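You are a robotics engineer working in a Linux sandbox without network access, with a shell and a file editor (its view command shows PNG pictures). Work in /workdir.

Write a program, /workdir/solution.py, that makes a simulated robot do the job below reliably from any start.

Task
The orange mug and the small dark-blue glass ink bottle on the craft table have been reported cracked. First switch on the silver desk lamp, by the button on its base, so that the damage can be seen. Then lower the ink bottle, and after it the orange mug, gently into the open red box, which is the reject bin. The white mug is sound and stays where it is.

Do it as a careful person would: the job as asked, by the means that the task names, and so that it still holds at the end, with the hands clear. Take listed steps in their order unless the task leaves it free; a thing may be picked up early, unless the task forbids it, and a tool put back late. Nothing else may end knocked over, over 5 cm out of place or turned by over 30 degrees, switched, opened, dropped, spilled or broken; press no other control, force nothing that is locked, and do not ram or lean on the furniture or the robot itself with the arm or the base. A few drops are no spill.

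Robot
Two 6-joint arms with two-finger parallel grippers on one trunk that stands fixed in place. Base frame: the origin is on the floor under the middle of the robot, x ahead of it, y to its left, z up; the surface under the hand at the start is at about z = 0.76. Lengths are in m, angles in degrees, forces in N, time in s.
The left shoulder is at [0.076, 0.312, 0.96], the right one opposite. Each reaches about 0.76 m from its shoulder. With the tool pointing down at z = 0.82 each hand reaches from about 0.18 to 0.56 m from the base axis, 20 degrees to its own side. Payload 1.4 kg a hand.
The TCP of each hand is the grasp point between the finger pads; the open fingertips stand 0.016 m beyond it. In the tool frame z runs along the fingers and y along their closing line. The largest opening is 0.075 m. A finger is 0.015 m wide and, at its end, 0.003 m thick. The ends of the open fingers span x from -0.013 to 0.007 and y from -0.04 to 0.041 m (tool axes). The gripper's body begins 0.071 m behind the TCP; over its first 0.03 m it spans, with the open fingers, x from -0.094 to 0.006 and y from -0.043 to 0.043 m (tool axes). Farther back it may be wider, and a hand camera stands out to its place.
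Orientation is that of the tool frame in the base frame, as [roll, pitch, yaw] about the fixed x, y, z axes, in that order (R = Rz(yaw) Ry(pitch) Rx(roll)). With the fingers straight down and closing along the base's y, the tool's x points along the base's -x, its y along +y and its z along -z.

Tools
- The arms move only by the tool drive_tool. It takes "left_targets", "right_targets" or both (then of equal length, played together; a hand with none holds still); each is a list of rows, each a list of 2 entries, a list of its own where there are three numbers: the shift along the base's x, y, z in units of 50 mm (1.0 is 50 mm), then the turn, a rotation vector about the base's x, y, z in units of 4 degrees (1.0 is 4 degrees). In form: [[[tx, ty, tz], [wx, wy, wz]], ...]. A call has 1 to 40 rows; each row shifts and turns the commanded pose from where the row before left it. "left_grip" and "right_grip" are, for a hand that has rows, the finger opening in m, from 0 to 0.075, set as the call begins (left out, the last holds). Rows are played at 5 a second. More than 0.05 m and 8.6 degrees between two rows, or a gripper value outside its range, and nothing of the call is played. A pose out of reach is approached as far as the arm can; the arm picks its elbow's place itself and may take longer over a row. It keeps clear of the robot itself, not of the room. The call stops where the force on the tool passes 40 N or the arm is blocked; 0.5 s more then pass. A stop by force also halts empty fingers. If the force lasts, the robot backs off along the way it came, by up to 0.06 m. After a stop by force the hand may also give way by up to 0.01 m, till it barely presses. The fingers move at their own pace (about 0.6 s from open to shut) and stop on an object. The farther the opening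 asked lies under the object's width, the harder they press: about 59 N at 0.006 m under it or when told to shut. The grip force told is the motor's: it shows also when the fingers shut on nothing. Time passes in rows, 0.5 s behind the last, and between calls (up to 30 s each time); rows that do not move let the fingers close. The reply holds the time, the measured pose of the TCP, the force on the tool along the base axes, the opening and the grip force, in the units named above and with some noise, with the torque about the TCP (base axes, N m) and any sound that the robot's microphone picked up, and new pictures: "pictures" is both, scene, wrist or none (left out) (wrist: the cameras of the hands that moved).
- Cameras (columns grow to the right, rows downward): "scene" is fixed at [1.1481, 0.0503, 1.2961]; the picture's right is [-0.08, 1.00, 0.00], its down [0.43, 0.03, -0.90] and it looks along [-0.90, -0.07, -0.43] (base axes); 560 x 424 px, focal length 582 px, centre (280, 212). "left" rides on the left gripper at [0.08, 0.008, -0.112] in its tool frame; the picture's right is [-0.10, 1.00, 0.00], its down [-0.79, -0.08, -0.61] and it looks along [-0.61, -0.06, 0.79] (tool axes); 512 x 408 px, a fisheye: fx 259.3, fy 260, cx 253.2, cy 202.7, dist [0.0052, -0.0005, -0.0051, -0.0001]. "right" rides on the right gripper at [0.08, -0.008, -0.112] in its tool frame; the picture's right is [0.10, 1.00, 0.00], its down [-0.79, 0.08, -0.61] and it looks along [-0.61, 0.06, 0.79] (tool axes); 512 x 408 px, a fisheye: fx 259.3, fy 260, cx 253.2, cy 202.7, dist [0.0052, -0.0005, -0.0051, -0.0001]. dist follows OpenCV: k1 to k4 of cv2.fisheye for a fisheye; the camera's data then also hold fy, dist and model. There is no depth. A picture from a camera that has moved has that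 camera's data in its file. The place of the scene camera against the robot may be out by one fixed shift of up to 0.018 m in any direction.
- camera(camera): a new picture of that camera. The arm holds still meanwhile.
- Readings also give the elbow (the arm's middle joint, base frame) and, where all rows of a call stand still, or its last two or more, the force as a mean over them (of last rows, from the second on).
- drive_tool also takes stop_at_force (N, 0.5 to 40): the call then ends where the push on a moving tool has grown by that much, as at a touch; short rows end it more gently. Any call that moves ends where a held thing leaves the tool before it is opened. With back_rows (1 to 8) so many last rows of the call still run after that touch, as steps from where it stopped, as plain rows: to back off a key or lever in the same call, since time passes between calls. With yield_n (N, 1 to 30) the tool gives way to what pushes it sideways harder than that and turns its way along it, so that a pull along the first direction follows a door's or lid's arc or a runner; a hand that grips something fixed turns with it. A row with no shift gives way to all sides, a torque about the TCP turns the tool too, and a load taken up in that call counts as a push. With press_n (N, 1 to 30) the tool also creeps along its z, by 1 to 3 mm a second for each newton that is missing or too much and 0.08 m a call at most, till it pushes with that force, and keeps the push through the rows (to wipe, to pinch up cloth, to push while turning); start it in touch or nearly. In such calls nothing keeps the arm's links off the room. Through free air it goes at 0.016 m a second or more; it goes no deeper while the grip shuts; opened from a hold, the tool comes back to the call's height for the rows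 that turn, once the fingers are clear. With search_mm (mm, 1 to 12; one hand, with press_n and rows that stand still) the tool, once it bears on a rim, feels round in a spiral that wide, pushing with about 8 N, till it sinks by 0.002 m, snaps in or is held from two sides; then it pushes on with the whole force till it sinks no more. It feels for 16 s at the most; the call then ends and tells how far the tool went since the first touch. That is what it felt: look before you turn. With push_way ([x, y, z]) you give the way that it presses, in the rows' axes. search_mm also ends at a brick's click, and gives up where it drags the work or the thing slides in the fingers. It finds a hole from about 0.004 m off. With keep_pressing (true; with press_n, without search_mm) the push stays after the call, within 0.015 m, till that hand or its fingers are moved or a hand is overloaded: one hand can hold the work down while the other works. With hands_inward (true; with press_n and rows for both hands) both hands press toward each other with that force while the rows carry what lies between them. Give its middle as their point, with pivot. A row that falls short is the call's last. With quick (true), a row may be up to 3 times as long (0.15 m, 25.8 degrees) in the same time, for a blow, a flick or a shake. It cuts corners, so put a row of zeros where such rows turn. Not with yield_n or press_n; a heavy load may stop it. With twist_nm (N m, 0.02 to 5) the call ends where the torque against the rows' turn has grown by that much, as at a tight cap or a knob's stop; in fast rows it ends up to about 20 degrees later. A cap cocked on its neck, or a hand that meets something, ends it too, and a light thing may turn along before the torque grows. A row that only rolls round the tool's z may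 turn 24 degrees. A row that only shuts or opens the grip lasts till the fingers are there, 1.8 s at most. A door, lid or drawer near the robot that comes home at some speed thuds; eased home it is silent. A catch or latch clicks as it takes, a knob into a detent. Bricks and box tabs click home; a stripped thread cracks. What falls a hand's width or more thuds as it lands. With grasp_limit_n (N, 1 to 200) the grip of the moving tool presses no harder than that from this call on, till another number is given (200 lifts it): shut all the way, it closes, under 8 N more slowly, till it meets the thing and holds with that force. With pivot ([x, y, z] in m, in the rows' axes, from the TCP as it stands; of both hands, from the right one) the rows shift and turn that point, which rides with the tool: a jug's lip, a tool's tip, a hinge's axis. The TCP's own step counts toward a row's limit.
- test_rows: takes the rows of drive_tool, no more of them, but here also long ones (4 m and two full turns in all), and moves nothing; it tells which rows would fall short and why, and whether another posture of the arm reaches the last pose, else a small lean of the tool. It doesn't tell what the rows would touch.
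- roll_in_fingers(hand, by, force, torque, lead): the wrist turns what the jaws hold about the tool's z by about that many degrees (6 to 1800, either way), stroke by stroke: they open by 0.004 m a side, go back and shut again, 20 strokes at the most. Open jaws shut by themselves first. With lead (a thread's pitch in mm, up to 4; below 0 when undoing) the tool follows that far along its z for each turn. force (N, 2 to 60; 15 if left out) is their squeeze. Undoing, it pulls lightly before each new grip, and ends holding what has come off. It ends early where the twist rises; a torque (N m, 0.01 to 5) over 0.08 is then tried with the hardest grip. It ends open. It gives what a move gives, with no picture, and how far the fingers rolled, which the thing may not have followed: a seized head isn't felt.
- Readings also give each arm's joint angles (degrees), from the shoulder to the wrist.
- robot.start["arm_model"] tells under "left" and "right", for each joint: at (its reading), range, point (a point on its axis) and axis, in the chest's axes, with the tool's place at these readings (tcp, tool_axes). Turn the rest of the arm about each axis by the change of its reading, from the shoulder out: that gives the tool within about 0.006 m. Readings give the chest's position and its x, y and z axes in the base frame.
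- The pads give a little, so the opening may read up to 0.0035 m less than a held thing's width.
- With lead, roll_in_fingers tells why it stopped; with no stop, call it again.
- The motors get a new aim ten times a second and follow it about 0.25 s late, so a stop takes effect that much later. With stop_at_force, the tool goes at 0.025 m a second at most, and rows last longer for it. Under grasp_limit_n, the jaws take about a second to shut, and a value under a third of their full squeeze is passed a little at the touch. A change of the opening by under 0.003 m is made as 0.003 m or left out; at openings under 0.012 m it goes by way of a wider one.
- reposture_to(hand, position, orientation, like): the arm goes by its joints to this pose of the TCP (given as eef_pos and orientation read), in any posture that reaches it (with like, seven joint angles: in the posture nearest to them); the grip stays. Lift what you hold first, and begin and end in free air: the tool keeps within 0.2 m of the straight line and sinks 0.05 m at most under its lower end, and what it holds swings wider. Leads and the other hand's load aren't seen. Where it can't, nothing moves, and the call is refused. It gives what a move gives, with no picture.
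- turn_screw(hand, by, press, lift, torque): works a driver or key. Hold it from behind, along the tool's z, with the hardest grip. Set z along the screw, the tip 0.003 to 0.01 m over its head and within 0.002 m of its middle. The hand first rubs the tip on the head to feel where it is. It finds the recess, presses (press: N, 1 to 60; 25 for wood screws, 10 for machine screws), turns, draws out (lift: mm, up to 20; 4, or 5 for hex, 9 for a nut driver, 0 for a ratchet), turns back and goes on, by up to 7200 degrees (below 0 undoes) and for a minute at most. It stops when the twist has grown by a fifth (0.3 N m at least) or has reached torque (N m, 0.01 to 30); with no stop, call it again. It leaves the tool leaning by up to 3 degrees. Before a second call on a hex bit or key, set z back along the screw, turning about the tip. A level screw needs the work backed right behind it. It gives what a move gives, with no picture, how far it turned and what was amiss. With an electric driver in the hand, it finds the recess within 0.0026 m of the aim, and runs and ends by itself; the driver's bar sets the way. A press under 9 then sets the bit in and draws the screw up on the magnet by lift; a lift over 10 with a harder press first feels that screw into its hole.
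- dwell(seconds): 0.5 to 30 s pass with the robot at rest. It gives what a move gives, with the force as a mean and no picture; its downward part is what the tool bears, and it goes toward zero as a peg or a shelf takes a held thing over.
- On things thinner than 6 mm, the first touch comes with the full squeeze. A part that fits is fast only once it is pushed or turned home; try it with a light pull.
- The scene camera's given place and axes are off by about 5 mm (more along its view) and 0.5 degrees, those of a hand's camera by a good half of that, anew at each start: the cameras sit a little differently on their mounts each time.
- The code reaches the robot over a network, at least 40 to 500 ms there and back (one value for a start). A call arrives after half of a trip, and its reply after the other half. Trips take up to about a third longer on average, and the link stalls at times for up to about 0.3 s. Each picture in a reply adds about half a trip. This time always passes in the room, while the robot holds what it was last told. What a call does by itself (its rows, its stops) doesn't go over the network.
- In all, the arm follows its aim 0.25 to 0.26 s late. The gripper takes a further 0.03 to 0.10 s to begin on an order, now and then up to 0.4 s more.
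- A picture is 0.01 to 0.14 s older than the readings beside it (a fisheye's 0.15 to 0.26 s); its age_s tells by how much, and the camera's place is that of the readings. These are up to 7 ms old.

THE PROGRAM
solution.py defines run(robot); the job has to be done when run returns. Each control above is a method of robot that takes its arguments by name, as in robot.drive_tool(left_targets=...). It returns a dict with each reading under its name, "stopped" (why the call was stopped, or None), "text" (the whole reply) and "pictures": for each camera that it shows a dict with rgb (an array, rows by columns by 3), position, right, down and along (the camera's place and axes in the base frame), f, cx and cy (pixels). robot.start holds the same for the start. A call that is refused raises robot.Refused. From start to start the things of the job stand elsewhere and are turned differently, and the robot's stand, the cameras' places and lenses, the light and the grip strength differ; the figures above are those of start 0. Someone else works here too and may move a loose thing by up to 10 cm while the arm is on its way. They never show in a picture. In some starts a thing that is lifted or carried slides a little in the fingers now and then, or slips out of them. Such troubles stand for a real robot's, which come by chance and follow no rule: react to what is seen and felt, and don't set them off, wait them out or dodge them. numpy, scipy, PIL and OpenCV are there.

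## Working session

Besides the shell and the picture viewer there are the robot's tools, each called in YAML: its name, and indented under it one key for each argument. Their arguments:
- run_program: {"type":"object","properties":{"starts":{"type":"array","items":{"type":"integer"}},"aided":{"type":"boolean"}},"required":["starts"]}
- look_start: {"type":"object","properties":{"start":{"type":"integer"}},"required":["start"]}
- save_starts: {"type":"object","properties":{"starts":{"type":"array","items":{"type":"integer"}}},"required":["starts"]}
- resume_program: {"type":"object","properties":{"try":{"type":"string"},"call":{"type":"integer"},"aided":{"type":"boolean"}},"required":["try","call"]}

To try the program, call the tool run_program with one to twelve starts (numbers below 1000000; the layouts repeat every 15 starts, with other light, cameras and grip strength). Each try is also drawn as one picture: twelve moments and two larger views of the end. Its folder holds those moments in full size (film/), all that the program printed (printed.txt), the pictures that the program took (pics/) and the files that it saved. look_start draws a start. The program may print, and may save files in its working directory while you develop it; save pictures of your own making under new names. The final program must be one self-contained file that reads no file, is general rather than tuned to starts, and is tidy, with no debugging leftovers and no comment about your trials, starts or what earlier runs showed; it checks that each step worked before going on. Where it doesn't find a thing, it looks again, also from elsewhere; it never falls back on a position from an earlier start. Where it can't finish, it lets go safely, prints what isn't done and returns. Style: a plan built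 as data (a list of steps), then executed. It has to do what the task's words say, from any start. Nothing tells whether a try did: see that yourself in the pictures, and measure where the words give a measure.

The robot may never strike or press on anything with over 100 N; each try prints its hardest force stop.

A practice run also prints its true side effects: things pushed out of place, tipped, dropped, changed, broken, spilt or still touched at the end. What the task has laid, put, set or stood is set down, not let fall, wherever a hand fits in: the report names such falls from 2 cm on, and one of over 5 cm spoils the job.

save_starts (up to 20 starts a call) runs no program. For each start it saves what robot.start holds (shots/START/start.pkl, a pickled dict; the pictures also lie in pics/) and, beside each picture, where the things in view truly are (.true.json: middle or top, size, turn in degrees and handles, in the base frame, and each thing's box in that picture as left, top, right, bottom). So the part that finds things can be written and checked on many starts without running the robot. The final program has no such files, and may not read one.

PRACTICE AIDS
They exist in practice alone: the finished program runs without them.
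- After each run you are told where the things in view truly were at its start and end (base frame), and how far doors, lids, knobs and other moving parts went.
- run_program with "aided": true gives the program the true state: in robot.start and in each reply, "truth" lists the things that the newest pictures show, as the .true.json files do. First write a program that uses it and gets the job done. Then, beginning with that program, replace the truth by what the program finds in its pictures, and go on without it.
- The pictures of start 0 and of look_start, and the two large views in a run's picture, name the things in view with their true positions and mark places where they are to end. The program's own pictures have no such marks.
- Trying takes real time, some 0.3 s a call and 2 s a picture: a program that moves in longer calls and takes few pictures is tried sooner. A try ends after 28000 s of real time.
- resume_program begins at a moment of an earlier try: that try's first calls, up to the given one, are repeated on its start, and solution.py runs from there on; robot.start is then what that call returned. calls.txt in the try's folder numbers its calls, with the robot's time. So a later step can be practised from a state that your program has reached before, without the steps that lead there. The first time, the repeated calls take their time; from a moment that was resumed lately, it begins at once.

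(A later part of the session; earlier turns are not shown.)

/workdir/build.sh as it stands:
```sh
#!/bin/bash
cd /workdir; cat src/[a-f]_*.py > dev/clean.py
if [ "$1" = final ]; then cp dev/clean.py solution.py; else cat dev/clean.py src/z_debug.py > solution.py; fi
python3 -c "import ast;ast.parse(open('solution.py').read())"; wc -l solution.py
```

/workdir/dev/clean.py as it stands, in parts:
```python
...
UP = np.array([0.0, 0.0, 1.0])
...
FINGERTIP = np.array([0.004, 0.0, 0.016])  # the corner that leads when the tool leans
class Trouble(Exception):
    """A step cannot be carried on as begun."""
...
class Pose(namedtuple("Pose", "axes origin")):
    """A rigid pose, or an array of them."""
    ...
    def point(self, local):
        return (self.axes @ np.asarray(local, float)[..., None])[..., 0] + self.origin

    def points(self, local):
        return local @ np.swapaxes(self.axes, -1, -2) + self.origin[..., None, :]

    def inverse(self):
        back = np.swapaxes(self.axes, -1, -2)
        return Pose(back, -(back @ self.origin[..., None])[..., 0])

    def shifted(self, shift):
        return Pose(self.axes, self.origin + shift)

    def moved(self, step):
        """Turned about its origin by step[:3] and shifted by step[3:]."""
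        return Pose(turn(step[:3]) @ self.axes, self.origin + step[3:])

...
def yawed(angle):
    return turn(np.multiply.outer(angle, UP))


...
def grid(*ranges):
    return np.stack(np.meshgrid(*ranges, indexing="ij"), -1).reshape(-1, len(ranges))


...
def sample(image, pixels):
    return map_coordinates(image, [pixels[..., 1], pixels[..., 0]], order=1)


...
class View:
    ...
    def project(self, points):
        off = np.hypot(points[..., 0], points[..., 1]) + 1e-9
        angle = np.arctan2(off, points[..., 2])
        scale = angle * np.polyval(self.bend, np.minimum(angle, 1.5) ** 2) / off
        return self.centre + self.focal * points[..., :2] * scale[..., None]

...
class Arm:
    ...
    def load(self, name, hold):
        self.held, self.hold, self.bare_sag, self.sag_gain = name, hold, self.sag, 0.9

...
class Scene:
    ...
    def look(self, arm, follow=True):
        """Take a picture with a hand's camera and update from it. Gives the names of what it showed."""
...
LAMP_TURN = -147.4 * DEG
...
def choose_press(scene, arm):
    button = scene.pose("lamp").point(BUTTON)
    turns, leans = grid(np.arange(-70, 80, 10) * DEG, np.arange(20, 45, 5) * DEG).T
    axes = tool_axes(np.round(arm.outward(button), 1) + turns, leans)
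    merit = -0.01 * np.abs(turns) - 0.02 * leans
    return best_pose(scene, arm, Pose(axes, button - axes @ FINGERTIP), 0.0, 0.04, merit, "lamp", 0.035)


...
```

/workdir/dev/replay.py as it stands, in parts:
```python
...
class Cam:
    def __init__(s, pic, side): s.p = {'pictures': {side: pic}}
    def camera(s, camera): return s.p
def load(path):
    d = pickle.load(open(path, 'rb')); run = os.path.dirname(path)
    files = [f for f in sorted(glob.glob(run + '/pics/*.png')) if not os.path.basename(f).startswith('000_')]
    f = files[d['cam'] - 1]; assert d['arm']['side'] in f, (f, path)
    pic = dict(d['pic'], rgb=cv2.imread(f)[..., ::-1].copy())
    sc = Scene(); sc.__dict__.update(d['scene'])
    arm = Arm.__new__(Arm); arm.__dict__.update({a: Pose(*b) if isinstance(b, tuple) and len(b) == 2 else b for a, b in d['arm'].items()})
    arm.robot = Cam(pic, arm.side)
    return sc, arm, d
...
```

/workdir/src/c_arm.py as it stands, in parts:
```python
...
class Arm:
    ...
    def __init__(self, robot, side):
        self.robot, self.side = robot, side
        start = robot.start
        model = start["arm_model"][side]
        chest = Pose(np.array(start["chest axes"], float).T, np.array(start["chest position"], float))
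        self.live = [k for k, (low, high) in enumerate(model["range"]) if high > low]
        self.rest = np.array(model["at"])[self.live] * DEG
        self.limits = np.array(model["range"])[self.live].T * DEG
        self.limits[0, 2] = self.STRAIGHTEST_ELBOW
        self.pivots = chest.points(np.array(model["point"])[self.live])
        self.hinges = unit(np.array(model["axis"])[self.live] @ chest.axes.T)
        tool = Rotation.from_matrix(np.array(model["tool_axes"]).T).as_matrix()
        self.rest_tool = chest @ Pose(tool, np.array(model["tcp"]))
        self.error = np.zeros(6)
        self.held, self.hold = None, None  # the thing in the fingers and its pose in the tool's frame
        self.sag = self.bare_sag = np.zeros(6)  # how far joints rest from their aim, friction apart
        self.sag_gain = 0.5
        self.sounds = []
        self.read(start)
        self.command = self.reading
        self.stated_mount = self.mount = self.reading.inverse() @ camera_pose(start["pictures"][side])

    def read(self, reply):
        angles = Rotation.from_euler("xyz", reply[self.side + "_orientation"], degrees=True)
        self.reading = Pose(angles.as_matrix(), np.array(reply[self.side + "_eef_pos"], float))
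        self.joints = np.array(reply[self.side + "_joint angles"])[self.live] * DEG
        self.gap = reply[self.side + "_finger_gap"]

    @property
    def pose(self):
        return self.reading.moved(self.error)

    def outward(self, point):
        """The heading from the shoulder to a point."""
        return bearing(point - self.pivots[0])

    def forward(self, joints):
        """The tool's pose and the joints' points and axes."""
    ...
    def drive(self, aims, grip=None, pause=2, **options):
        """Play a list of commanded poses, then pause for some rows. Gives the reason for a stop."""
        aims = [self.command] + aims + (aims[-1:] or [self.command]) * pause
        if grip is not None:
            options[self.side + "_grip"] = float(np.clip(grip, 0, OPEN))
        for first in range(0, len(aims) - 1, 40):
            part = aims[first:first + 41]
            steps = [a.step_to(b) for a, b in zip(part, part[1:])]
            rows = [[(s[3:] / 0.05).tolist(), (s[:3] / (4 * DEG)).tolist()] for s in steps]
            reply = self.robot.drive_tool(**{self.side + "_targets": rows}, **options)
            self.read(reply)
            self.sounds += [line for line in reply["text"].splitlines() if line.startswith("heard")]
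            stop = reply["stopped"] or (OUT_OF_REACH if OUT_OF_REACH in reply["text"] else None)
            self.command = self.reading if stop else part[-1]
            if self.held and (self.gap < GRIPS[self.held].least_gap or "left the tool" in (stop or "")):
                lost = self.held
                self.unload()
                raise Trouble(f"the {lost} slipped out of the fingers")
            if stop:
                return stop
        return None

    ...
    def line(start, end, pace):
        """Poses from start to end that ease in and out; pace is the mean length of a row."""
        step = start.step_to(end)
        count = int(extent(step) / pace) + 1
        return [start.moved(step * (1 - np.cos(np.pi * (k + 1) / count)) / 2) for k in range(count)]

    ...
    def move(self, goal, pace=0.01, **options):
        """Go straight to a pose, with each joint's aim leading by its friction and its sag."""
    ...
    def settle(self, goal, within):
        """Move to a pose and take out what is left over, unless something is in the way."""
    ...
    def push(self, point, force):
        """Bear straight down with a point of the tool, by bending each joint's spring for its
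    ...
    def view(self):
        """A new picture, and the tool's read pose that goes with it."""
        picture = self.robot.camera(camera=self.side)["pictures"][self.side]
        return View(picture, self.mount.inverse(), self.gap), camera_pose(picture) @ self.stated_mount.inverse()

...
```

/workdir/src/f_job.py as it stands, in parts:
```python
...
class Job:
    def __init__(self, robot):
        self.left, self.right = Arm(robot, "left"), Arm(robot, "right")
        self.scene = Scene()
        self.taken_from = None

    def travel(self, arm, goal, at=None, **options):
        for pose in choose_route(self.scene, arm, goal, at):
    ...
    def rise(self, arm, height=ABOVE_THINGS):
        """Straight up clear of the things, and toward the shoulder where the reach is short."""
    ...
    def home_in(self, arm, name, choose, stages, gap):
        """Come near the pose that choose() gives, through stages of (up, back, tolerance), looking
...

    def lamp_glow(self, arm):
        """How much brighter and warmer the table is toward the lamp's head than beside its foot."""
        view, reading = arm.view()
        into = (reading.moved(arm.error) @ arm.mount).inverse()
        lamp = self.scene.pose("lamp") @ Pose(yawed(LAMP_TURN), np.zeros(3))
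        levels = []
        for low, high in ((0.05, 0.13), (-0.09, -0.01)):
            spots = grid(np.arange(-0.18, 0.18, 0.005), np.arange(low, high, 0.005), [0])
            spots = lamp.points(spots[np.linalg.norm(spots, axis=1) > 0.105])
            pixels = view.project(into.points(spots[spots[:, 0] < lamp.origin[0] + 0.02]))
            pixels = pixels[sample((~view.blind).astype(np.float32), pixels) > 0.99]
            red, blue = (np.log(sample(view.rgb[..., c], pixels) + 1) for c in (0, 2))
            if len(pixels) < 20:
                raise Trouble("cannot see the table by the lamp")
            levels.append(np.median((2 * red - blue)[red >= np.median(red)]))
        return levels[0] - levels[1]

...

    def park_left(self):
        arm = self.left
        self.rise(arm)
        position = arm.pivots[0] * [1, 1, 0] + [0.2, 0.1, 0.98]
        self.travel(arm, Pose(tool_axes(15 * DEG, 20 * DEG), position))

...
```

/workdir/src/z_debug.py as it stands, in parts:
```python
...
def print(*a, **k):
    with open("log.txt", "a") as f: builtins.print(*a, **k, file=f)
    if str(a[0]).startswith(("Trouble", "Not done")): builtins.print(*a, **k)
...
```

View /workdir/dev/g.png

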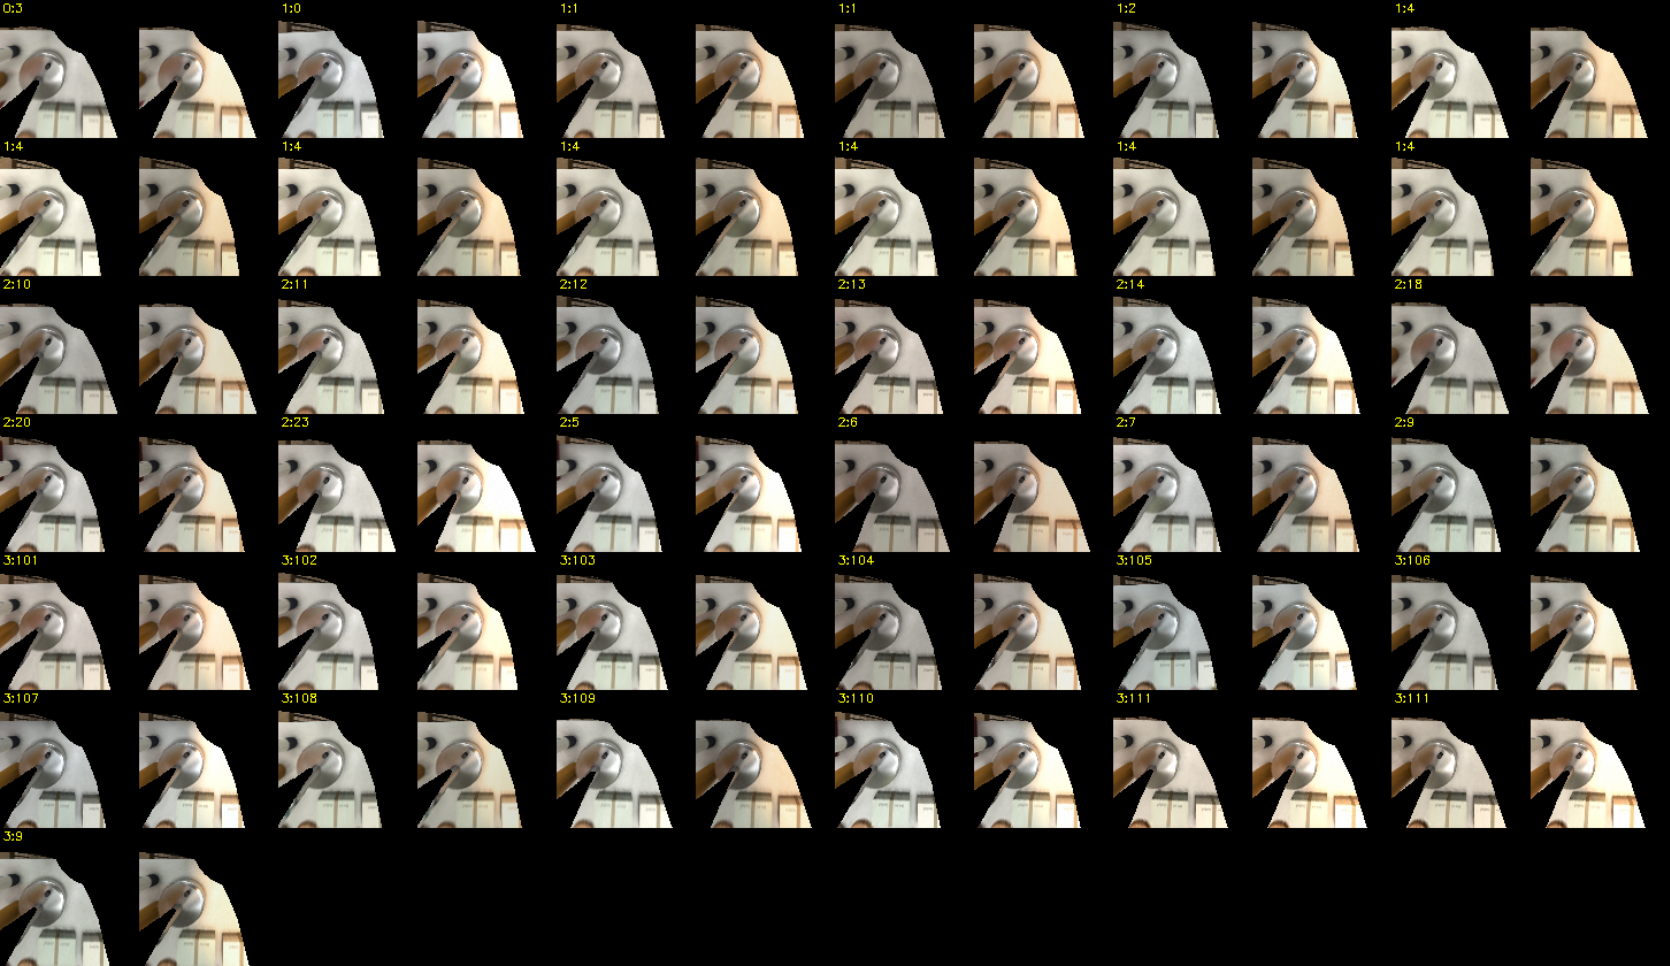

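```bash
cd /workdir/dev; cat > t_g3.py <<'EOF'
import pickle,numpy as np,cv2
D=pickle.load(open('glow.pkl','rb'))
xs=np.arange(-0.3,0.3,0.005); ys=np.arange(-0.2,0.4,0.005)
X,Y=np.meshgrid(xs,ys,indexing='ij')
def feat(o):
    t=o['top'].astype(float); ax,org=o['lamp']
    wx=org[0]+ax[0,0]*X+ax[0,1]*Y
    ok=(t.min(-1)>0)&(np.hypot(X,Y)>0.1)&(np.abs(X)<0.18)&(wx<org[0]+0.02)
    lum=t.mean(-1); w=np.log((t[...,0]+1)/(t[...,2]+1))
    prof=[];lp=[]
    for lo in np.arange(-0.1,0.16,0.02):
        m=ok&(Y>=lo-1e-6)&(Y<lo+0.02-1e-6)
        if m.sum()<8: prof.append(np.nan); lp.append(np.nan); continue
        m&=lum>=np.median(lum[m])
        prof.append(np.median(w[m])); lp.append(np.log(np.median(lum[m])))
    return np.array(prof),np.array(lp)
np.set_printoptions(precision=2,suppress=True,linewidth=200)
R={0:[],1:[]}
for o in D:
    p,l=feat(o)
    f=np.nanmax(p[5:])-np.nanmedian(p[:3]); g=np.nanmax(l[5:])-np.nanmedian(l[:3])
    R[o['lit']].append((f,g,o['run'],o['k'],round(o['z'],2),p,l))
for lit in (0,1):
  for name,sel in (('low',lambda z:z<0.84),('mid',lambda z:0.84<=z<0.9),('high',lambda z:z>=0.9)):
    r=sorted([x for x in R[lit] if sel(x[4])],key=lambda x:x[0])
    f=np.array([x[0] for x in r]); g=np.array([x[1] for x in r])
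    print('lit',lit,name,len(r),'warm',np.nanpercentile(f,[0,5,50,95,100]),'lum',np.nanpercentile(g,[0,5,50,95,100]),np.isnan(f).sum())
    for x in (r[:3] if lit else r[-3:]): print('    ',x[2:5],x[5],x[1].round(2))
EOF
python3 t_g3.py 2>/dev/null
```

```text
lit 0 low 75 warm [-0.01 -0.    0.    0.    0.01] lum [0.03 0.04 0.15 0.23 0.26] 0
     ('011_start1', 41, np.float64(0.83)) [0.11 0.11 0.11 0.11 0.11 0.11 0.11 0.11 0.11 0.11 0.1  0.1  0.1 ] 0.12
     ('012_start11', 16, np.float64(0.82)) [0.07 0.07 0.07 0.07 0.07 0.08 0.07 0.07 0.07 0.07 0.06 0.05 0.06] 0.2
     ('012_start11', 15, np.float64(0.82)) [0.07 0.07 0.07 0.08 0.07 0.08 0.07 0.07 0.07 0.07 0.06 0.05 0.06] 0.2
lit 0 mid 47 warm [-0.01 -0.01  0.    0.01  0.01] lum [0.04 0.04 0.17 0.22 0.27] 0
     ('011_start1', 15, np.float64(0.84)) [0.11 0.11 0.11 0.11 0.11 0.11 0.11 0.11 0.11 0.11 0.1  0.09 0.1 ] 0.12
     ('011_start1', 38, np.float64(0.87)) [0.11 0.11 0.11 0.11 0.11 0.11 0.11 0.11 0.11 0.11 0.1  0.09 0.09] 0.13
     ('011_start1', 34, np.float64(0.84)) [0.11 0.11 0.11 0.11 0.11 0.11 0.11 0.11 0.11 0.11 0.1  0.09 0.1 ] 0.12
lit 0 high 82 warm [-0.01 -0.01 -0.    0.    0.68] lum [-0.27  0.07  0.15  0.21  0.24] 0
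     ('011_start1', 10, np.float64(0.92)) [0.11 0.11 0.11 0.11 0.11 0.11 0.11 0.11 0.11 0.11 0.1  0.1  0.1 ] 0.14
     ('012_start11', 11, np.float64(0.92)) [0.07 0.07 0.07 0.07 0.07 0.08 0.07 0.07 0.07 0.07 0.07 0.06 0.06] 0.17
     ('011_start0', 18, np.float64(0.92)) [-0.   -0.   -0.    0.    0.01  0.    0.05  0.06  0.07  0.07  0.08  0.68   nan] -0.27
lit 1 low 52 warm [0.09 0.12 0.21 0.24 0.26] lum [0.22 0.24 0.31 0.38 0.44] 0
     ('013_start111', 21, np.float64(0.83)) [0.14 0.14 0.14 0.15 0.15 0.17 0.23 0.23 0.17 0.11 0.03 0.01 0.  ] 0.27
     ('013_start111', 57, np.float64(0.83)) [0.14 0.14 0.14 0.14 0.15 0.17 0.23 0.23 0.17 0.08 0.02 0.   0.  ] 0.22
     ('013_start111', 47, np.float64(0.83)) [0.14 0.14 0.14 0.15 0.15 0.17 0.24 0.23 0.16 0.08 0.01 0.   0.  ] 0.22
lit 1 mid 18 warm [0.12 0.14 0.2  0.23 0.24] lum [0.28 0.29 0.3  0.33 0.36] 0
     ('013_start111', 25, np.float64(0.86)) [0.14 0.14 0.14 0.14 0.16 0.18 0.22 0.26 0.22 0.17 0.09 0.03 0.04] 0.3
     ('012_start23', 21, np.float64(0.84)) [0.07 0.07 0.07 0.07 0.08 0.09 0.17 0.22 0.16 0.1  0.   0.   0.  ] 0.31
     ('013_start104', 23, np.float64(0.84)) [0.08 0.08 0.07 0.07 0.08 0.1  0.17 0.23 0.23 0.21 0.13 0.07 0.08] 0.36
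lit 1 high 16 warm [0.   0.04 0.18 0.2  0.2 ] lum [0.02 0.09 0.28 0.3  0.3 ] 0
     ('011_start4', 133, np.float64(0.97)) [0.11 0.07 0.05 0.05 0.06 0.07 0.05 0.01 0.   0.   0.   0.   0.  ] 0.02
     ('011_start4', 177, np.float64(0.97)) [0.11 0.1  0.1  0.1  0.1  0.12 0.15 0.13 0.09 0.05 0.02 0.   0.  ] 0.12
     ('011_start4', 142, np.float64(0.97)) [0.11 0.1  0.1  0.1  0.1  0.13 0.15 0.14 0.09 0.06 0.04 0.01 0.01] 0.11
```

```bash
cd /workdir; python3 - <<'EOF'
import re
p='src/f_job.py'; s=open(p).read()
a=s.index("    def lamp_glow(self, arm):"); b=s.index("    def park_left(self):")
new='''    def lamp_glow(self):
        """How much warmer the table is toward the lamp's head than beside its foot, taken in strips
        so that the fringe of a glaring pool counts; and whether there is such a glare."""
        arm = self.left
        view, reading = arm.view()
        lamp = self.scene.pose("lamp") @ Pose(yawed(LAMP_TURN), np.zeros(3))
        spots = grid(np.arange(-0.18, 0.18, 0.005), np.arange(-0.0975, 0.16, 0.005), [0])
        pixels = view.project(((reading.moved(arm.error) @ arm.mount).inverse() @ lamp).points(spots))
        red, blue = (sample(view.rgb[..., c], pixels) + 1 for c in (0, 2))
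        bare = sample((~view.blind).astype(np.float32), pixels) > 0.99
        bare &= (np.linalg.norm(spots, axis=1) > 0.1) & (lamp.points(spots)[:, 0] < lamp.origin[0] + 0.02)

        def colour(low, high):
            strip = bare & (low < spots[:, 1]) & (spots[:, 1] < high)
            if np.count_nonzero(strip) < 8:
                return None
            strip &= blue >= np.median(blue[strip])
            return np.median(np.log(red / blue)[strip]), np.median(blue[strip])

        plain = colour(-0.1, -0.04)
        pool = [colour(low, low + 0.02) for low in np.arange(0, 0.15, 0.02)]
        pool = [strip for strip in pool if plain and strip and strip[1] > 0.7 * plain[1]]
        if len(pool) < 3:
            raise Trouble("cannot see the table by the lamp")
        warmth, brightness = np.max(pool, axis=0)
        return warmth - plain[0], brightness > 250

    def lamp_is_lit(self):
        """Each click turns the lamp on or off, so after an odd number less light will do as proof."""
        glow, glare = self.lamp_glow()
        if self.dark_glow is None:
            self.dark_glow = glow if self.left.clicks == 0 else 0.0
        print("      glow", round(glow, 3), glare, self.left.clicks)
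        if self.left.clicks % 2:
            return glare or glow > self.dark_glow + 0.025
        return glow > self.dark_glow + 0.07

    def press(self, goal, hardest):
        """Set the fingertip on the button and push harder until it clicks."""
        arm = self.left
        clicks = arm.clicks
        arm.settle(goal.shifted(0.008 * UP), 0.003)
        sag = arm.sag
        arm.move(goal, 0.004)
        arm.sag = sag
        for force in (2, 2, 4, 8, 13, 19, 26, 34):
            astray = np.linalg.norm((arm.pose.point(FINGERTIP) - goal.point(FINGERTIP))[:2]) > 0.012
            if arm.clicks > clicks or force > hardest or astray:
                break
            arm.push(FINGERTIP, force)
        arm.push(FINGERTIP, 0)

    def switch_on_lamp(self):
        arm, scene = self.left, self.scene
        self.rise(arm)
        for hardest in (13, 26, 34):
            goal = self.home_in(arm, "lamp", lambda: choose_press(scene, arm),
                                [(0.12, 0.1, 0.025), (0.06, 0.02, 0.01), (0.025, 0.0, 0.003)], 0.0)
            if self.lamp_is_lit():
                return
            over = arm.pose
            self.press(goal, hardest)
            arm.move(over)
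            if self.lamp_is_lit():
                return
        raise Trouble("the lamp stays dark")

'''
s=s[:a]+new+s[b:]
s=s.replace("        self.taken_from = None\n\n","        self.taken_from = self.dark_glow = None\n\n",1)
open(p,'w').write(s)
p='src/c_arm.py'; s=open(p).read()
s=s.replace("        self.sounds = []\n","        self.clicks = 0\n")
s=s.replace('''            self.sounds += [line for line in reply["text"].splitlines() if line.startswith("heard")]\n''','''            self.listen(reply)\n''')
s=s.replace('''    @property
    def pose(self):''','''    def listen(self, reply):
        self.clicks += sum(line.count("click") for line in reply["text"].splitlines() if line.startswith("heard"))

    @property
    def pose(self):''')
s=s.replace('''        picture = self.robot.camera(camera=self.side)["pictures"][self.side]
''','''        reply = self.robot.camera(camera=self.side)
        self.listen(reply)
        picture = reply["pictures"][self.side]
''')
open(p,'w').write(s)
EOF
./build.sh
cd dev; sed -i "s/def __init__(s, pic, side): s.p = {'pictures': {side: pic}}/def __init__(s, pic, side): s.p = {'pictures': {side: pic}, 'text': ''}/; s/    arm.robot = Cam(pic, arm.side)/    arm.robot = Cam(pic, arm.side); arm.__dict__.setdefault('clicks', 0)/" replay.py
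cat > t_glow.py <<'EOF'
import sys, json, os
from replay import *
R={0:[],1:[]}
for run in sorted(sum([glob.glob('/workdir/runs/'+a) for a in sys.argv[1:]], [])):
    logf = run+'/log.txt' if os.path.exists(run+'/log.txt') else run+'/printed.txt'
    clicks=[int(l.split()[0][1:]) for l in open(logf) if 'heard: click' in l and l.startswith('#')]
    cams=[int(l.split()[0]) for l in open(run+'/calls.txt') if l.split()[-1]=='camera']
    files=[f for f in sorted(glob.glob(run+'/pics/*.png')) if not os.path.basename(f).startswith('000_')]
    sc=None
    for k,f in zip(cams,files):
        if 'left' not in f: continue
        p=f'{run}/look{k:03d}.pkl'
        if os.path.exists(p): sc,arm,d=load(p); sc.look(arm,**d['k']); continue
        if sc is None or 'lamp' not in sc.known or not os.path.exists(f[:-4]+'.json'): continue
        pic=json.load(open(f[:-4]+'.json')); pic['rgb']=cv2.imread(f)[...,::-1].copy(); arm.robot=Cam(pic,'left')
        j=Job.__new__(Job); j.scene=sc; j.left=arm
        try: R[sum(c<k for c in clicks)%2].append((*j.lamp_glow(),os.path.basename(run),k))
        except Trouble as t: print(run,k,t)
for lit in R:
    r=sorted(R[lit]); print(lit,len(r),'glare',sum(x[1] for x in r),r[:2],r[-2:])
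EOF
python3 t_glow.py '01*'
```

```text
1342 solution.py
0 46 glare 0 [(np.float32(-0.009025052), np.False_, '012_start7', 15), (np.float32(-0.0063688457), np.False_, '013_start110', 15)] [(np.float32(0.005406484), np.False_, '011_start1', 34), (np.float32(0.0057052746), np.False_, '012_start11', 16)]
1 46 glare 9 [(np.float32(0.09377934), np.True_, '013_start111', 21), (np.float32(0.093899086), np.True_, '013_start111', 57)] [(np.float32(0.24283399), np.False_, '012_start7', 20), (np.float32(0.2501763), np.False_, '013_start109', 21)]
```

run_program:
  starts: [200,201,202,203,204,205,206,207,208,209,210,211]

```text
start 200: the program ran to its end; ended at 134 s after 78 calls; force stops 0; side effects: none; picture: runs/014_start200/film.png
truly, at the start (base frame, m): desk lamp switch middle [0.353, 0.127, 0.782], slid to -0.0 (shut 0.0, open 0.002); blue ink bottle middle [0.32, -0.04, 0.794], turned -90.0 degrees; open gift box middle [0.304, -0.175, 0.8], turned 3.0 degrees; gift mug middle [0.459, -0.02, 0.805], turned 0.0 degrees; lid middle [0.32, -0.04, 0.823], turned -90.0 degrees; desk lamp middle [0.4, 0.199, 0.988], turned 180.0 degrees; marker pen middle [0.54, -0.14, 0.769], turned -82.0 degrees; glue stick middle [0.56, -0.02, 0.808], turned -90.0 degrees; transfer mug middle [0.399, -0.44, 0.805], turned 0.0 degrees; roll of washi tape middle [0.55, -0.28, 0.767], turned -90.0 degrees; pencil middle [0.585, -0.14, 0.764], turned -95.0 degrees; pulp coaster middle [0.57, 0.5, 0.761], turned -90.0 degrees
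truly, at the end (base frame, m): desk lamp switch middle [0.353, 0.127, 0.782], slid to -0.0 (shut 0.0, open 0.002); blue ink bottle middle [0.264, -0.193, 0.798], turned -171.0 degrees; open gift box middle [0.304, -0.175, 0.8], turned 3.0 degrees; gift mug middle [0.346, -0.167, 0.809], turned -51.0 degrees; lid middle [0.264, -0.193, 0.827], turned -171.0 degrees; desk lamp middle [0.4, 0.199, 0.988], turned 180.0 degrees; transfer mug middle [0.399, -0.44, 0.805], turned 0.0 degrees; pulp coaster middle [0.57, 0.5, 0.761], turned -90.0 degrees; invitation box middle [0.6, 0.32, 0.766], turned -91.0 degrees; marker pen middle [0.54, -0.14, 0.769], turned -82.0 degrees; roll of washi tape middle [0.55, -0.28, 0.767], turned -90.0 degrees; glue stick middle [0.56, -0.02, 0.808], turned -90.0 degrees
truly, parts that move: desk lamp switch slides from 0 (shut) to 2 (open) mm: -0 at the start, -0 to 1 on the way, -0 at the end

start 201: the program ran to its end; ended at 128 s after 78 calls; force stops 0; side effects: none; picture: runs/014_start201/film.png
truly, at the start (base frame, m): desk lamp switch middle [0.453, 0.127, 0.782], slid to -0.0 (shut 0.0, open 0.002); blue ink bottle middle [0.42, -0.04, 0.794], turned -90.0 degrees; open gift box middle [0.482, -0.229, 0.8], turned 112.0 degrees; gift mug middle [0.559, -0.02, 0.805], turned 0.0 degrees; lid middle [0.42, -0.04, 0.823], turned -90.0 degrees; desk lamp middle [0.5, 0.199, 0.988], turned 180.0 degrees; transfer mug middle [0.499, -0.44, 0.805], turned 0.0 degrees
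truly, at the end (base frame, m): desk lamp switch middle [0.453, 0.127, 0.782], slid to -0.0 (shut 0.0, open 0.002); blue ink bottle middle [0.45, -0.233, 0.798], turned -102.0 degrees; open gift box middle [0.482, -0.229, 0.8], turned 112.0 degrees; gift mug middle [0.515, -0.195, 0.809], turned -39.0 degrees; lid middle [0.45, -0.233, 0.827], turned -102.0 degrees; desk lamp middle [0.5, 0.199, 0.988], turned 180.0 degrees; transfer mug middle [0.499, -0.44, 0.805], turned 0.0 degrees
truly, parts that move: desk lamp switch slides from 0 (shut) to 2 (open) mm: -0 at the start, -0 to 1 on the way, -0 at the end

start 202: the program ran to its end; ended at 135 s after 80 calls; force stops 0; side effects: none; picture: runs/014_start202/film.png
truly, at the start (base frame, m): desk lamp switch middle [0.503, 0.177, 0.782], slid to -0.0 (shut 0.0, open 0.002); blue ink bottle middle [0.47, 0.01, 0.794], turned -90.0 degrees; open gift box middle [0.466, -0.188, 0.8], turned -125.0 degrees; gift mug middle [0.609, 0.03, 0.805], turned 0.0 degrees; lid middle [0.47, 0.01, 0.823], turned -90.0 degrees; desk lamp middle [0.55, 0.249, 0.988], turned 180.0 degrees
truly, at the end (base frame, m): desk lamp switch middle [0.503, 0.177, 0.782], slid to -0.0 (shut 0.0, open 0.002); blue ink bottle middle [0.441, -0.214, 0.798], turned -69.0 degrees; open gift box middle [0.466, -0.188, 0.8], turned -125.0 degrees; gift mug middle [0.478, -0.142, 0.809], turned -15.0 degrees; lid middle [0.441, -0.214, 0.827], turned -69.0 degrees; desk lamp middle [0.55, 0.249, 0.988], turned 180.0 degrees; transfer mug middle [0.549, -0.39, 0.805], turned 0.0 degrees
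truly, parts that move: desk lamp switch slides from 0 (shut) to 2 (open) mm: -0 at the start, -0 to 1.4 on the way, -0 at the end

start 203: the program ran to its end; ended at 188 s after 92 calls; force stops 0; side effects: none; picture: runs/014_start203/film.png
truly, at the start (base frame, m): desk lamp switch middle [0.403, 0.227, 0.782], slid to -0.0 (shut 0.0, open 0.002); blue ink bottle middle [0.37, 0.06, 0.794], turned -90.0 degrees; open gift box middle [0.382, -0.113, 0.8], turned -153.0 degrees; gift mug middle [0.509, 0.08, 0.805], turned 0.0 degrees; transfer mug middle [0.449, -0.34, 0.805], turned 0.0 degrees; roll of washi tape middle [0.6, -0.28, 0.767], turned -90.0 degrees; desk lamp middle [0.45, 0.299, 0.988], turned -180.0 degrees; lid middle [0.37, 0.06, 0.823], turned -90.0 degrees; roll of washi tape middle [0.6, -0.18, 0.767], turned -90.0 degrees; roll of washi tape middle [0.63, -0.23, 0.767], turned -90.0 degrees; memo pad middle [0.64, -0.4, 0.764], turned -91.0 degrees; marker pen middle [0.59, -0.04, 0.769], turned -82.0 degrees; memo pad middle [0.65, -0.51, 0.764], turned -94.0 degrees; pencil middle [0.635, -0.04, 0.764], turned -95.0 degrees; glue stick middle [0.61, 0.08, 0.808], turned -90.0 degrees; wooden gift tag middle [0.78, -0.37, 0.762], turned -90.0 degrees
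truly, at the end (base frame, m): desk lamp switch middle [0.403, 0.227, 0.782], slid to -0.0 (shut 0.0, open 0.002); blue ink bottle middle [0.34, -0.12, 0.798], turned -138.0 degrees; open gift box middle [0.382, -0.113, 0.8], turned -153.0 degrees; gift mug middle [0.408, -0.082, 0.809], turned -39.0 degrees; lid middle [0.34, -0.12, 0.827], turned -138.0 degrees; desk lamp middle [0.45, 0.299, 0.988], turned -180.0 degrees; transfer mug middle [0.449, -0.34, 0.805], turned 0.0 degrees
truly, parts that move: desk lamp switch slides from 0 (shut) to 2 (open) mm: -0 at the start, -0 to 1.1 on the way, -0 at the end
Trouble (lower the ink bottle into the red box): the bottle slipped out of the fingers

start 204: the program ran to its end; ended at 159 s after 81 calls; force stops 0; side effects: none; picture: runs/014_start204/film.png
truly, at the start (base frame, m): desk lamp switch middle [0.403, 0.177, 0.782], slid to -0.0 (shut 0.0, open 0.002); blue ink bottle middle [0.37, 0.01, 0.794], turned -90.0 degrees; open gift box middle [0.423, -0.184, 0.8], turned -21.0 degrees; gift mug middle [0.509, 0.03, 0.805], turned 0.0 degrees; lid middle [0.37, 0.01, 0.823], turned -90.0 degrees; desk lamp middle [0.45, 0.249, 0.988], turned 180.0 degrees; transfer mug middle [0.449, -0.39, 0.805], turned 0.0 degrees; marker pen middle [0.59, -0.09, 0.769], turned -82.0 degrees; glue stick middle [0.61, 0.03, 0.808], turned -90.0 degrees
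truly, at the end (base frame, m): desk lamp switch middle [0.403, 0.177, 0.782], slid to -0.0 (shut 0.0, open 0.002); blue ink bottle middle [0.389, -0.181, 0.798], turned -146.0 degrees; open gift box middle [0.423, -0.184, 0.8], turned -21.0 degrees; gift mug middle [0.47, -0.191, 0.809], turned -77.0 degrees; lid middle [0.389, -0.181, 0.827], turned -146.0 degrees; desk lamp middle [0.45, 0.249, 0.988], turned 180.0 degrees; transfer mug middle [0.449, -0.39, 0.805], turned 0.0 degrees; invitation box middle [0.65, 0.37, 0.766], turned -91.0 degrees; pulp coaster middle [0.62, 0.55, 0.761], turned -90.0 degrees
truly, parts that move: desk lamp switch slides from 0 (shut) to 2 (open) mm: -0 at the start, -0 to 1.4 on the way, -0 at the end

start 205: the program ran to its end; ended at 137 s after 81 calls; force stops 0; side effects: none; picture: runs/014_start205/film.png
truly, at the start (base frame, m): desk lamp switch middle [0.403, 0.227, 0.782], slid to -0.0 (shut 0.0, open 0.002); blue ink bottle middle [0.37, 0.06, 0.794], turned -90.0 degrees; open gift box middle [0.351, -0.155, 0.8], turned -10.0 degrees; gift mug middle [0.509, 0.08, 0.805], turned 0.0 degrees; transfer mug middle [0.449, -0.34, 0.805], turned 0.0 degrees; roll of washi tape middle [0.6, -0.28, 0.767], turned -90.0 degrees; desk lamp middle [0.45, 0.299, 0.988], turned -180.0 degrees; lid middle [0.37, 0.06, 0.823], turned -90.0 degrees; roll of washi tape middle [0.6, -0.18, 0.767], turned -90.0 degrees; roll of washi tape middle [0.63, -0.23, 0.767], turned -90.0 degrees; memo pad middle [0.64, -0.4, 0.764], turned -91.0 degrees; marker pen middle [0.59, -0.04, 0.769], turned -82.0 degrees; memo pad middle [0.65, -0.51, 0.764], turned -94.0 degrees; pencil middle [0.635, -0.04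, 0.764], turned -95.0 degrees; glue stick middle [0.61, 0.08, 0.808], turned -90.0 degrees; wooden gift tag middle [0.78, -0.23, 0.762], turned -88.0 degrees
truly, at the end (base frame, m): desk lamp switch middle [0.403, 0.227, 0.782], slid to -0.0 (shut 0.0, open 0.002); blue ink bottle middle [0.317, -0.16, 0.798], turned -136.0 degrees; open gift box middle [0.351, -0.155, 0.8], turned -10.0 degrees; gift mug middle [0.396, -0.145, 0.809], turned -70.0 degrees; lid middle [0.317, -0.16, 0.827], turned -136.0 degrees; desk lamp middle [0.45, 0.299, 0.988], turned -180.0 degrees; transfer mug middle [0.449, -0.34, 0.805], turned 0.0 degrees; invitation box middle [0.65, 0.42, 0.766], turned -91.0 degrees
truly, parts that move: desk lamp switch slides from 0 (shut) to 2 (open) mm: -0 at the start, -0 to 1.2 on the way, -0 at the end

start 206: the program ran to its end; ended at 127 s after 79 calls; force stops 0; side effects: none; picture: runs/014_start206/film.png
truly, at the start (base frame, m): desk lamp switch middle [0.403, 0.127, 0.782], slid to -0.0 (shut 0.0, open 0.002); blue ink bottle middle [0.37, -0.04, 0.794], turned -90.0 degrees; open gift box middle [0.438, -0.261, 0.8], turned 105.0 degrees; gift mug middle [0.489, -0.059, 0.805], turned -27.0 degrees; desk lamp middle [0.45, 0.199, 0.988], turned 180.0 degrees; lid middle [0.37, -0.04, 0.823], turned -90.0 degrees; invitation box middle [0.635, 0.15, 0.766], turned -93.0 degrees; transfer mug middle [0.449, -0.44, 0.805], turned 0.0 degrees; invitation box middle [0.65, 0.32, 0.766], turned -91.0 degrees; marker pen middle [0.59, -0.14, 0.769], turned -82.0 degrees; glue stick middle [0.61, -0.02, 0.808], turned -90.0 degrees; roll of washi tape middle [0.6, -0.28, 0.767], turned -90.0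 degrees; pulp coaster middle [0.62, 0.5, 0.761], turned -90.0 degrees; pencil middle [0.635, -0.14, 0.764], turned -95.0 degrees
truly, at the end (base frame, m): desk lamp switch middle [0.403, 0.127, 0.782], slid to -0.0 (shut 0.0, open 0.002); blue ink bottle middle [0.409, -0.264, 0.798], turned -75.0 degrees; open gift box middle [0.442, -0.26, 0.8], turned 105.0 degrees; gift mug middle [0.479, -0.23, 0.809], turned -33.0 degrees; lid middle [0.409, -0.264, 0.827], turned -75.0 degrees; desk lamp middle [0.45, 0.199, 0.988], turned 180.0 degrees; transfer mug middle [0.449, -0.44, 0.805], turned 0.0 degrees; pulp coaster middle [0.62, 0.5, 0.761], turned -90.0 degrees
truly, parts that move: desk lamp switch slides from 0 (shut) to 2 (open) mm: -0 at the start, -0 to 0.8 on the way, -0 at the end

start 207: the program ran to its end; ended at 124 s after 80 calls; force stops 0; side effects: none; picture: runs/014_start207/film.png
truly, at the start (base frame, m): desk lamp switch middle [0.453, 0.227, 0.782], slid to -0.0 (shut 0.0, open 0.002); blue ink bottle middle [0.42, 0.06, 0.794], turned -90.0 degrees; open gift box middle [0.439, -0.145, 0.8], turned 55.0 degrees; gift mug middle [0.525, 0.028, 0.805], turned -5.0 degrees; lid middle [0.42, 0.06, 0.823], turned -90.0 degrees; desk lamp middle [0.5, 0.299, 0.988], turned 180.0 degrees; transfer mug middle [0.499, -0.34, 0.805], turned 0.0 degrees
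truly, at the end (base frame, m): desk lamp switch middle [0.453, 0.227, 0.782], slid to -0.0 (shut 0.0, open 0.002); blue ink bottle middle [0.47, -0.128, 0.798], turned -51.0 degrees; open gift box middle [0.439, -0.145, 0.8], turned 55.0 degrees; gift mug middle [0.405, -0.169, 0.809], turned -59.0 degrees; desk lamp middle [0.5, 0.299, 0.988], turned 180.0 degrees; lid middle [0.47, -0.128, 0.827], turned -51.0 degrees; transfer mug middle [0.499, -0.34, 0.805], turned 0.0 degrees
truly, parts that move: desk lamp switch slides from 0 (shut) to 2 (open) mm: -0 at the start, -0 to 1 on the way, -0 at the end

start 208: the program ran to its end; ended at 133 s after 82 calls; force stops 0; side effects: ink bottle was dropped, not set down; picture: runs/014_start208/film.png
truly, at the start (base frame, m): desk lamp switch middle [0.403, 0.177, 0.782], slid to -0.0 (shut 0.0, open 0.002); blue ink bottle middle [0.37, 0.01, 0.794], turned -90.0 degrees; open gift box middle [0.411, -0.164, 0.8], turned -109.0 degrees; gift mug middle [0.484, 0.004, 0.805], turned 8.0 degrees; desk lamp middle [0.45, 0.249, 0.988], turned 180.0 degrees; lid middle [0.37, 0.01, 0.823], turned -90.0 degrees; transfer mug middle [0.449, -0.39, 0.805], turned 0.0 degrees; marker pen middle [0.59, -0.09, 0.769], turned -82.0 degrees; roll of washi tape middle [0.6, -0.23, 0.767], turned -90.0 degrees; invitation box middle [0.635, 0.2, 0.766], turned -93.0 degrees; roll of washi tape middle [0.6, -0.33, 0.767], turned -90.0 degrees; glue stick middle [0.61, 0.03, 0.808], turned -90.0 degrees; roll of washi tape middle [0.63, -0.28, 0.767], turned -90.0 degrees; pencil middle [0.635, -0.09, 0.764], turned -95.0 degrees
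truly, at the end (base frame, m): desk lamp switch middle [0.403, 0.177, 0.782], slid to -0.0 (shut 0.0, open 0.002); blue ink bottle middle [0.86, -0.151, 0.025], turned 86.0 degrees; open gift box middle [0.411, -0.164, 0.8], turned -109.0 degrees; gift mug middle [0.484, 0.004, 0.805], turned 8.0 degrees; desk lamp middle [0.45, 0.249, 0.988], turned 180.0 degrees; marker pen middle [0.59, -0.09, 0.769], turned -82.0 degrees; glue stick middle [0.61, 0.03, 0.808], turned -90.0 degrees; roll of washi tape middle [0.6, -0.23, 0.767], turned -90.0 degrees; pencil middle [0.635, -0.09, 0.764], turned -95.0 degrees; transfer mug middle [0.449, -0.39, 0.805], turned 0.0 degrees; roll of washi tape middle [0.63, -0.28, 0.767], turned -90.0 degrees; roll of washi tape middle [0.6, -0.33, 0.767], turned -90.0 degrees; leather coaster middle [0.75, -0.16, 0.762], turned -90.0 degrees; leather coaster middle [0.755, -0.045, 0.762], turned -90.0 degrees; invitation box middle [0.65, 0.37, 0.766], turned -91.0 degrees
truly, parts that move: desk lamp switch slides from 0 (shut) to 2 (open) mm: -0 at the start, -0 to 1.1 on the way, -0 at the end
Trouble (lower the ink bottle into the red box): the bottle slipped out of the fingers
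Trouble (lower the ink bottle into the red box): the bottle slipped out of the fingers
Trouble (lower the ink bottle into the red box): cannot find the bottle
Trouble (lower the ink bottle into the red box): cannot find the bottle
Trouble (lower the ink bottle into the red box): cannot find the bottle
Not done: lower the ink bottle into the red box; lower the orange mug into the red box; take the right hand clear

start 209: the program ran to its end; ended at 126 s after 79 calls; force stops 0; side effects: none; picture: runs/014_start209/film.png
truly, at the start (base frame, m): desk lamp switch middle [0.403, 0.127, 0.782], slid to -0.0 (shut 0.0, open 0.002); blue ink bottle middle [0.37, -0.04, 0.794], turned -90.0 degrees; open gift box middle [0.368, -0.194, 0.8], turned 112.0 degrees; gift mug middle [0.509, -0.02, 0.805], turned 0.0 degrees; desk lamp middle [0.45, 0.199, 0.988], turned 180.0 degrees; lid middle [0.37, -0.04, 0.823], turned -90.0 degrees; transfer mug middle [0.449, -0.44, 0.805], turned 0.0 degrees; invitation box middle [0.635, 0.15, 0.766], turned -93.0 degrees; invitation box middle [0.65, 0.32, 0.766], turned -91.0 degrees; marker pen middle [0.59, -0.14, 0.769], turned -82.0 degrees; roll of washi tape middle [0.6, -0.28, 0.767], turned -90.0 degrees; glue stick middle [0.61, -0.02, 0.808], turned -90.0 degrees; roll of washi tape middle [0.6, -0.38, 0.767], turned -90.0 degrees; roll of washi tape middle [0.63, -0.33, 0.767], turned -90.0 degrees; pulp coaster middle [0.62, 0.5, 0.761], turned -90.0 degrees; pencil middle [0.635, -0.14, 0.764], turned -95.0 degrees
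truly, at the end (base frame, m): desk lamp switch middle [0.403, 0.127, 0.782], slid to -0.0 (shut 0.0, open 0.002); blue ink bottle middle [0.334, -0.201, 0.798], turned -148.0 degrees; open gift box middle [0.368, -0.194, 0.8], turned 112.0 degrees; gift mug middle [0.406, -0.159, 0.809], turned -35.0 degrees; lid middle [0.334, -0.201, 0.827], turned -148.0 degrees; desk lamp middle [0.45, 0.199, 0.988], turned 180.0 degrees; transfer mug middle [0.449, -0.44, 0.805], turned 0.0 degrees; pulp coaster middle [0.62, 0.5, 0.761], turned -90.0 degrees
truly, parts that move: desk lamp switch slides from 0 (shut) to 2 (open) mm: -0 at the start, -0 to 1 on the way, -0 at the end

start 210: the program ran to its end; ended at 149 s after 84 calls; force stops 0; side effects: none; picture: runs/014_start210/film.png
truly, at the start (base frame, m): desk lamp switch middle [0.453, 0.227, 0.782], slid to -0.0 (shut 0.0, open 0.002); blue ink bottle middle [0.42, 0.06, 0.794], turned -90.0 degrees; open gift box middle [0.466, -0.138, 0.8], turned 173.0 degrees; gift mug middle [0.523, 0.052, 0.805], turned -167.0 degrees; lid middle [0.42, 0.06, 0.823], turned -90.0 degrees; desk lamp middle [0.5, 0.299, 0.988], turned 180.0 degrees; transfer mug middle [0.499, -0.34, 0.805], turned 0.0 degrees
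truly, at the end (base frame, m): desk lamp switch middle [0.453, 0.227, 0.782], slid to -0.0 (shut 0.0, open 0.002); blue ink bottle middle [0.431, -0.144, 0.798], turned -92.0 degrees; open gift box middle [0.466, -0.138, 0.8], turned 173.0 degrees; gift mug middle [0.48, -0.103, 0.809], turned 176.0 degrees; lid middle [0.431, -0.144, 0.827], turned -92.0 degrees; desk lamp middle [0.5, 0.299, 0.988], turned 180.0 degrees; transfer mug middle [0.499, -0.34, 0.805], turned 0.0 degrees
truly, parts that move: desk lamp switch slides from 0 (shut) to 2 (open) mm: -0 at the start, -0 to 1 on the way, -0 at the end

start 211: the program ran to its end; ended at 146 s after 77 calls; force stops 0; side effects: none; picture: runs/014_start211/film.png
truly, at the start (base frame, m): desk lamp switch middle [0.403, 0.177, 0.782], slid to -0.0 (shut 0.0, open 0.002); blue ink bottle middle [0.37, 0.01, 0.794], turned -90.0 degrees; open gift box middle [0.432, -0.226, 0.8], turned 176.0 degrees; gift mug middle [0.509, 0.03, 0.805], turned 0.0 degrees; lid middle [0.37, 0.01, 0.823], turned -90.0 degrees; desk lamp middle [0.45, 0.249, 0.988], turned 180.0 degrees; transfer mug middle [0.449, -0.39, 0.805], turned 0.0 degrees; marker pen middle [0.59, -0.09, 0.769], turned -82.0 degrees; glue stick middle [0.61, 0.03, 0.808], turned -90.0 degrees
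truly, at the end (base frame, m): desk lamp switch middle [0.403, 0.177, 0.782], slid to -0.0 (shut 0.0, open 0.002); blue ink bottle middle [0.399, -0.219, 0.798], turned -130.0 degrees; open gift box middle [0.432, -0.226, 0.8], turned 176.0 degrees; gift mug middle [0.48, -0.22, 0.809], turned -70.0 degrees; lid middle [0.399, -0.219, 0.827], turned -130.0 degrees; desk lamp middle [0.45, 0.249, 0.988], turned 180.0 degrees; transfer mug middle [0.449, -0.39, 0.805], turned 0.0 degrees; invitation box middle [0.65, 0.37, 0.766], turned -91.0 degrees
truly, parts that move: desk lamp switch slides from 0 (shut) to 2 (open) mm: -0 at the start, -0 to 1.6 on the way, -0 at the end
```

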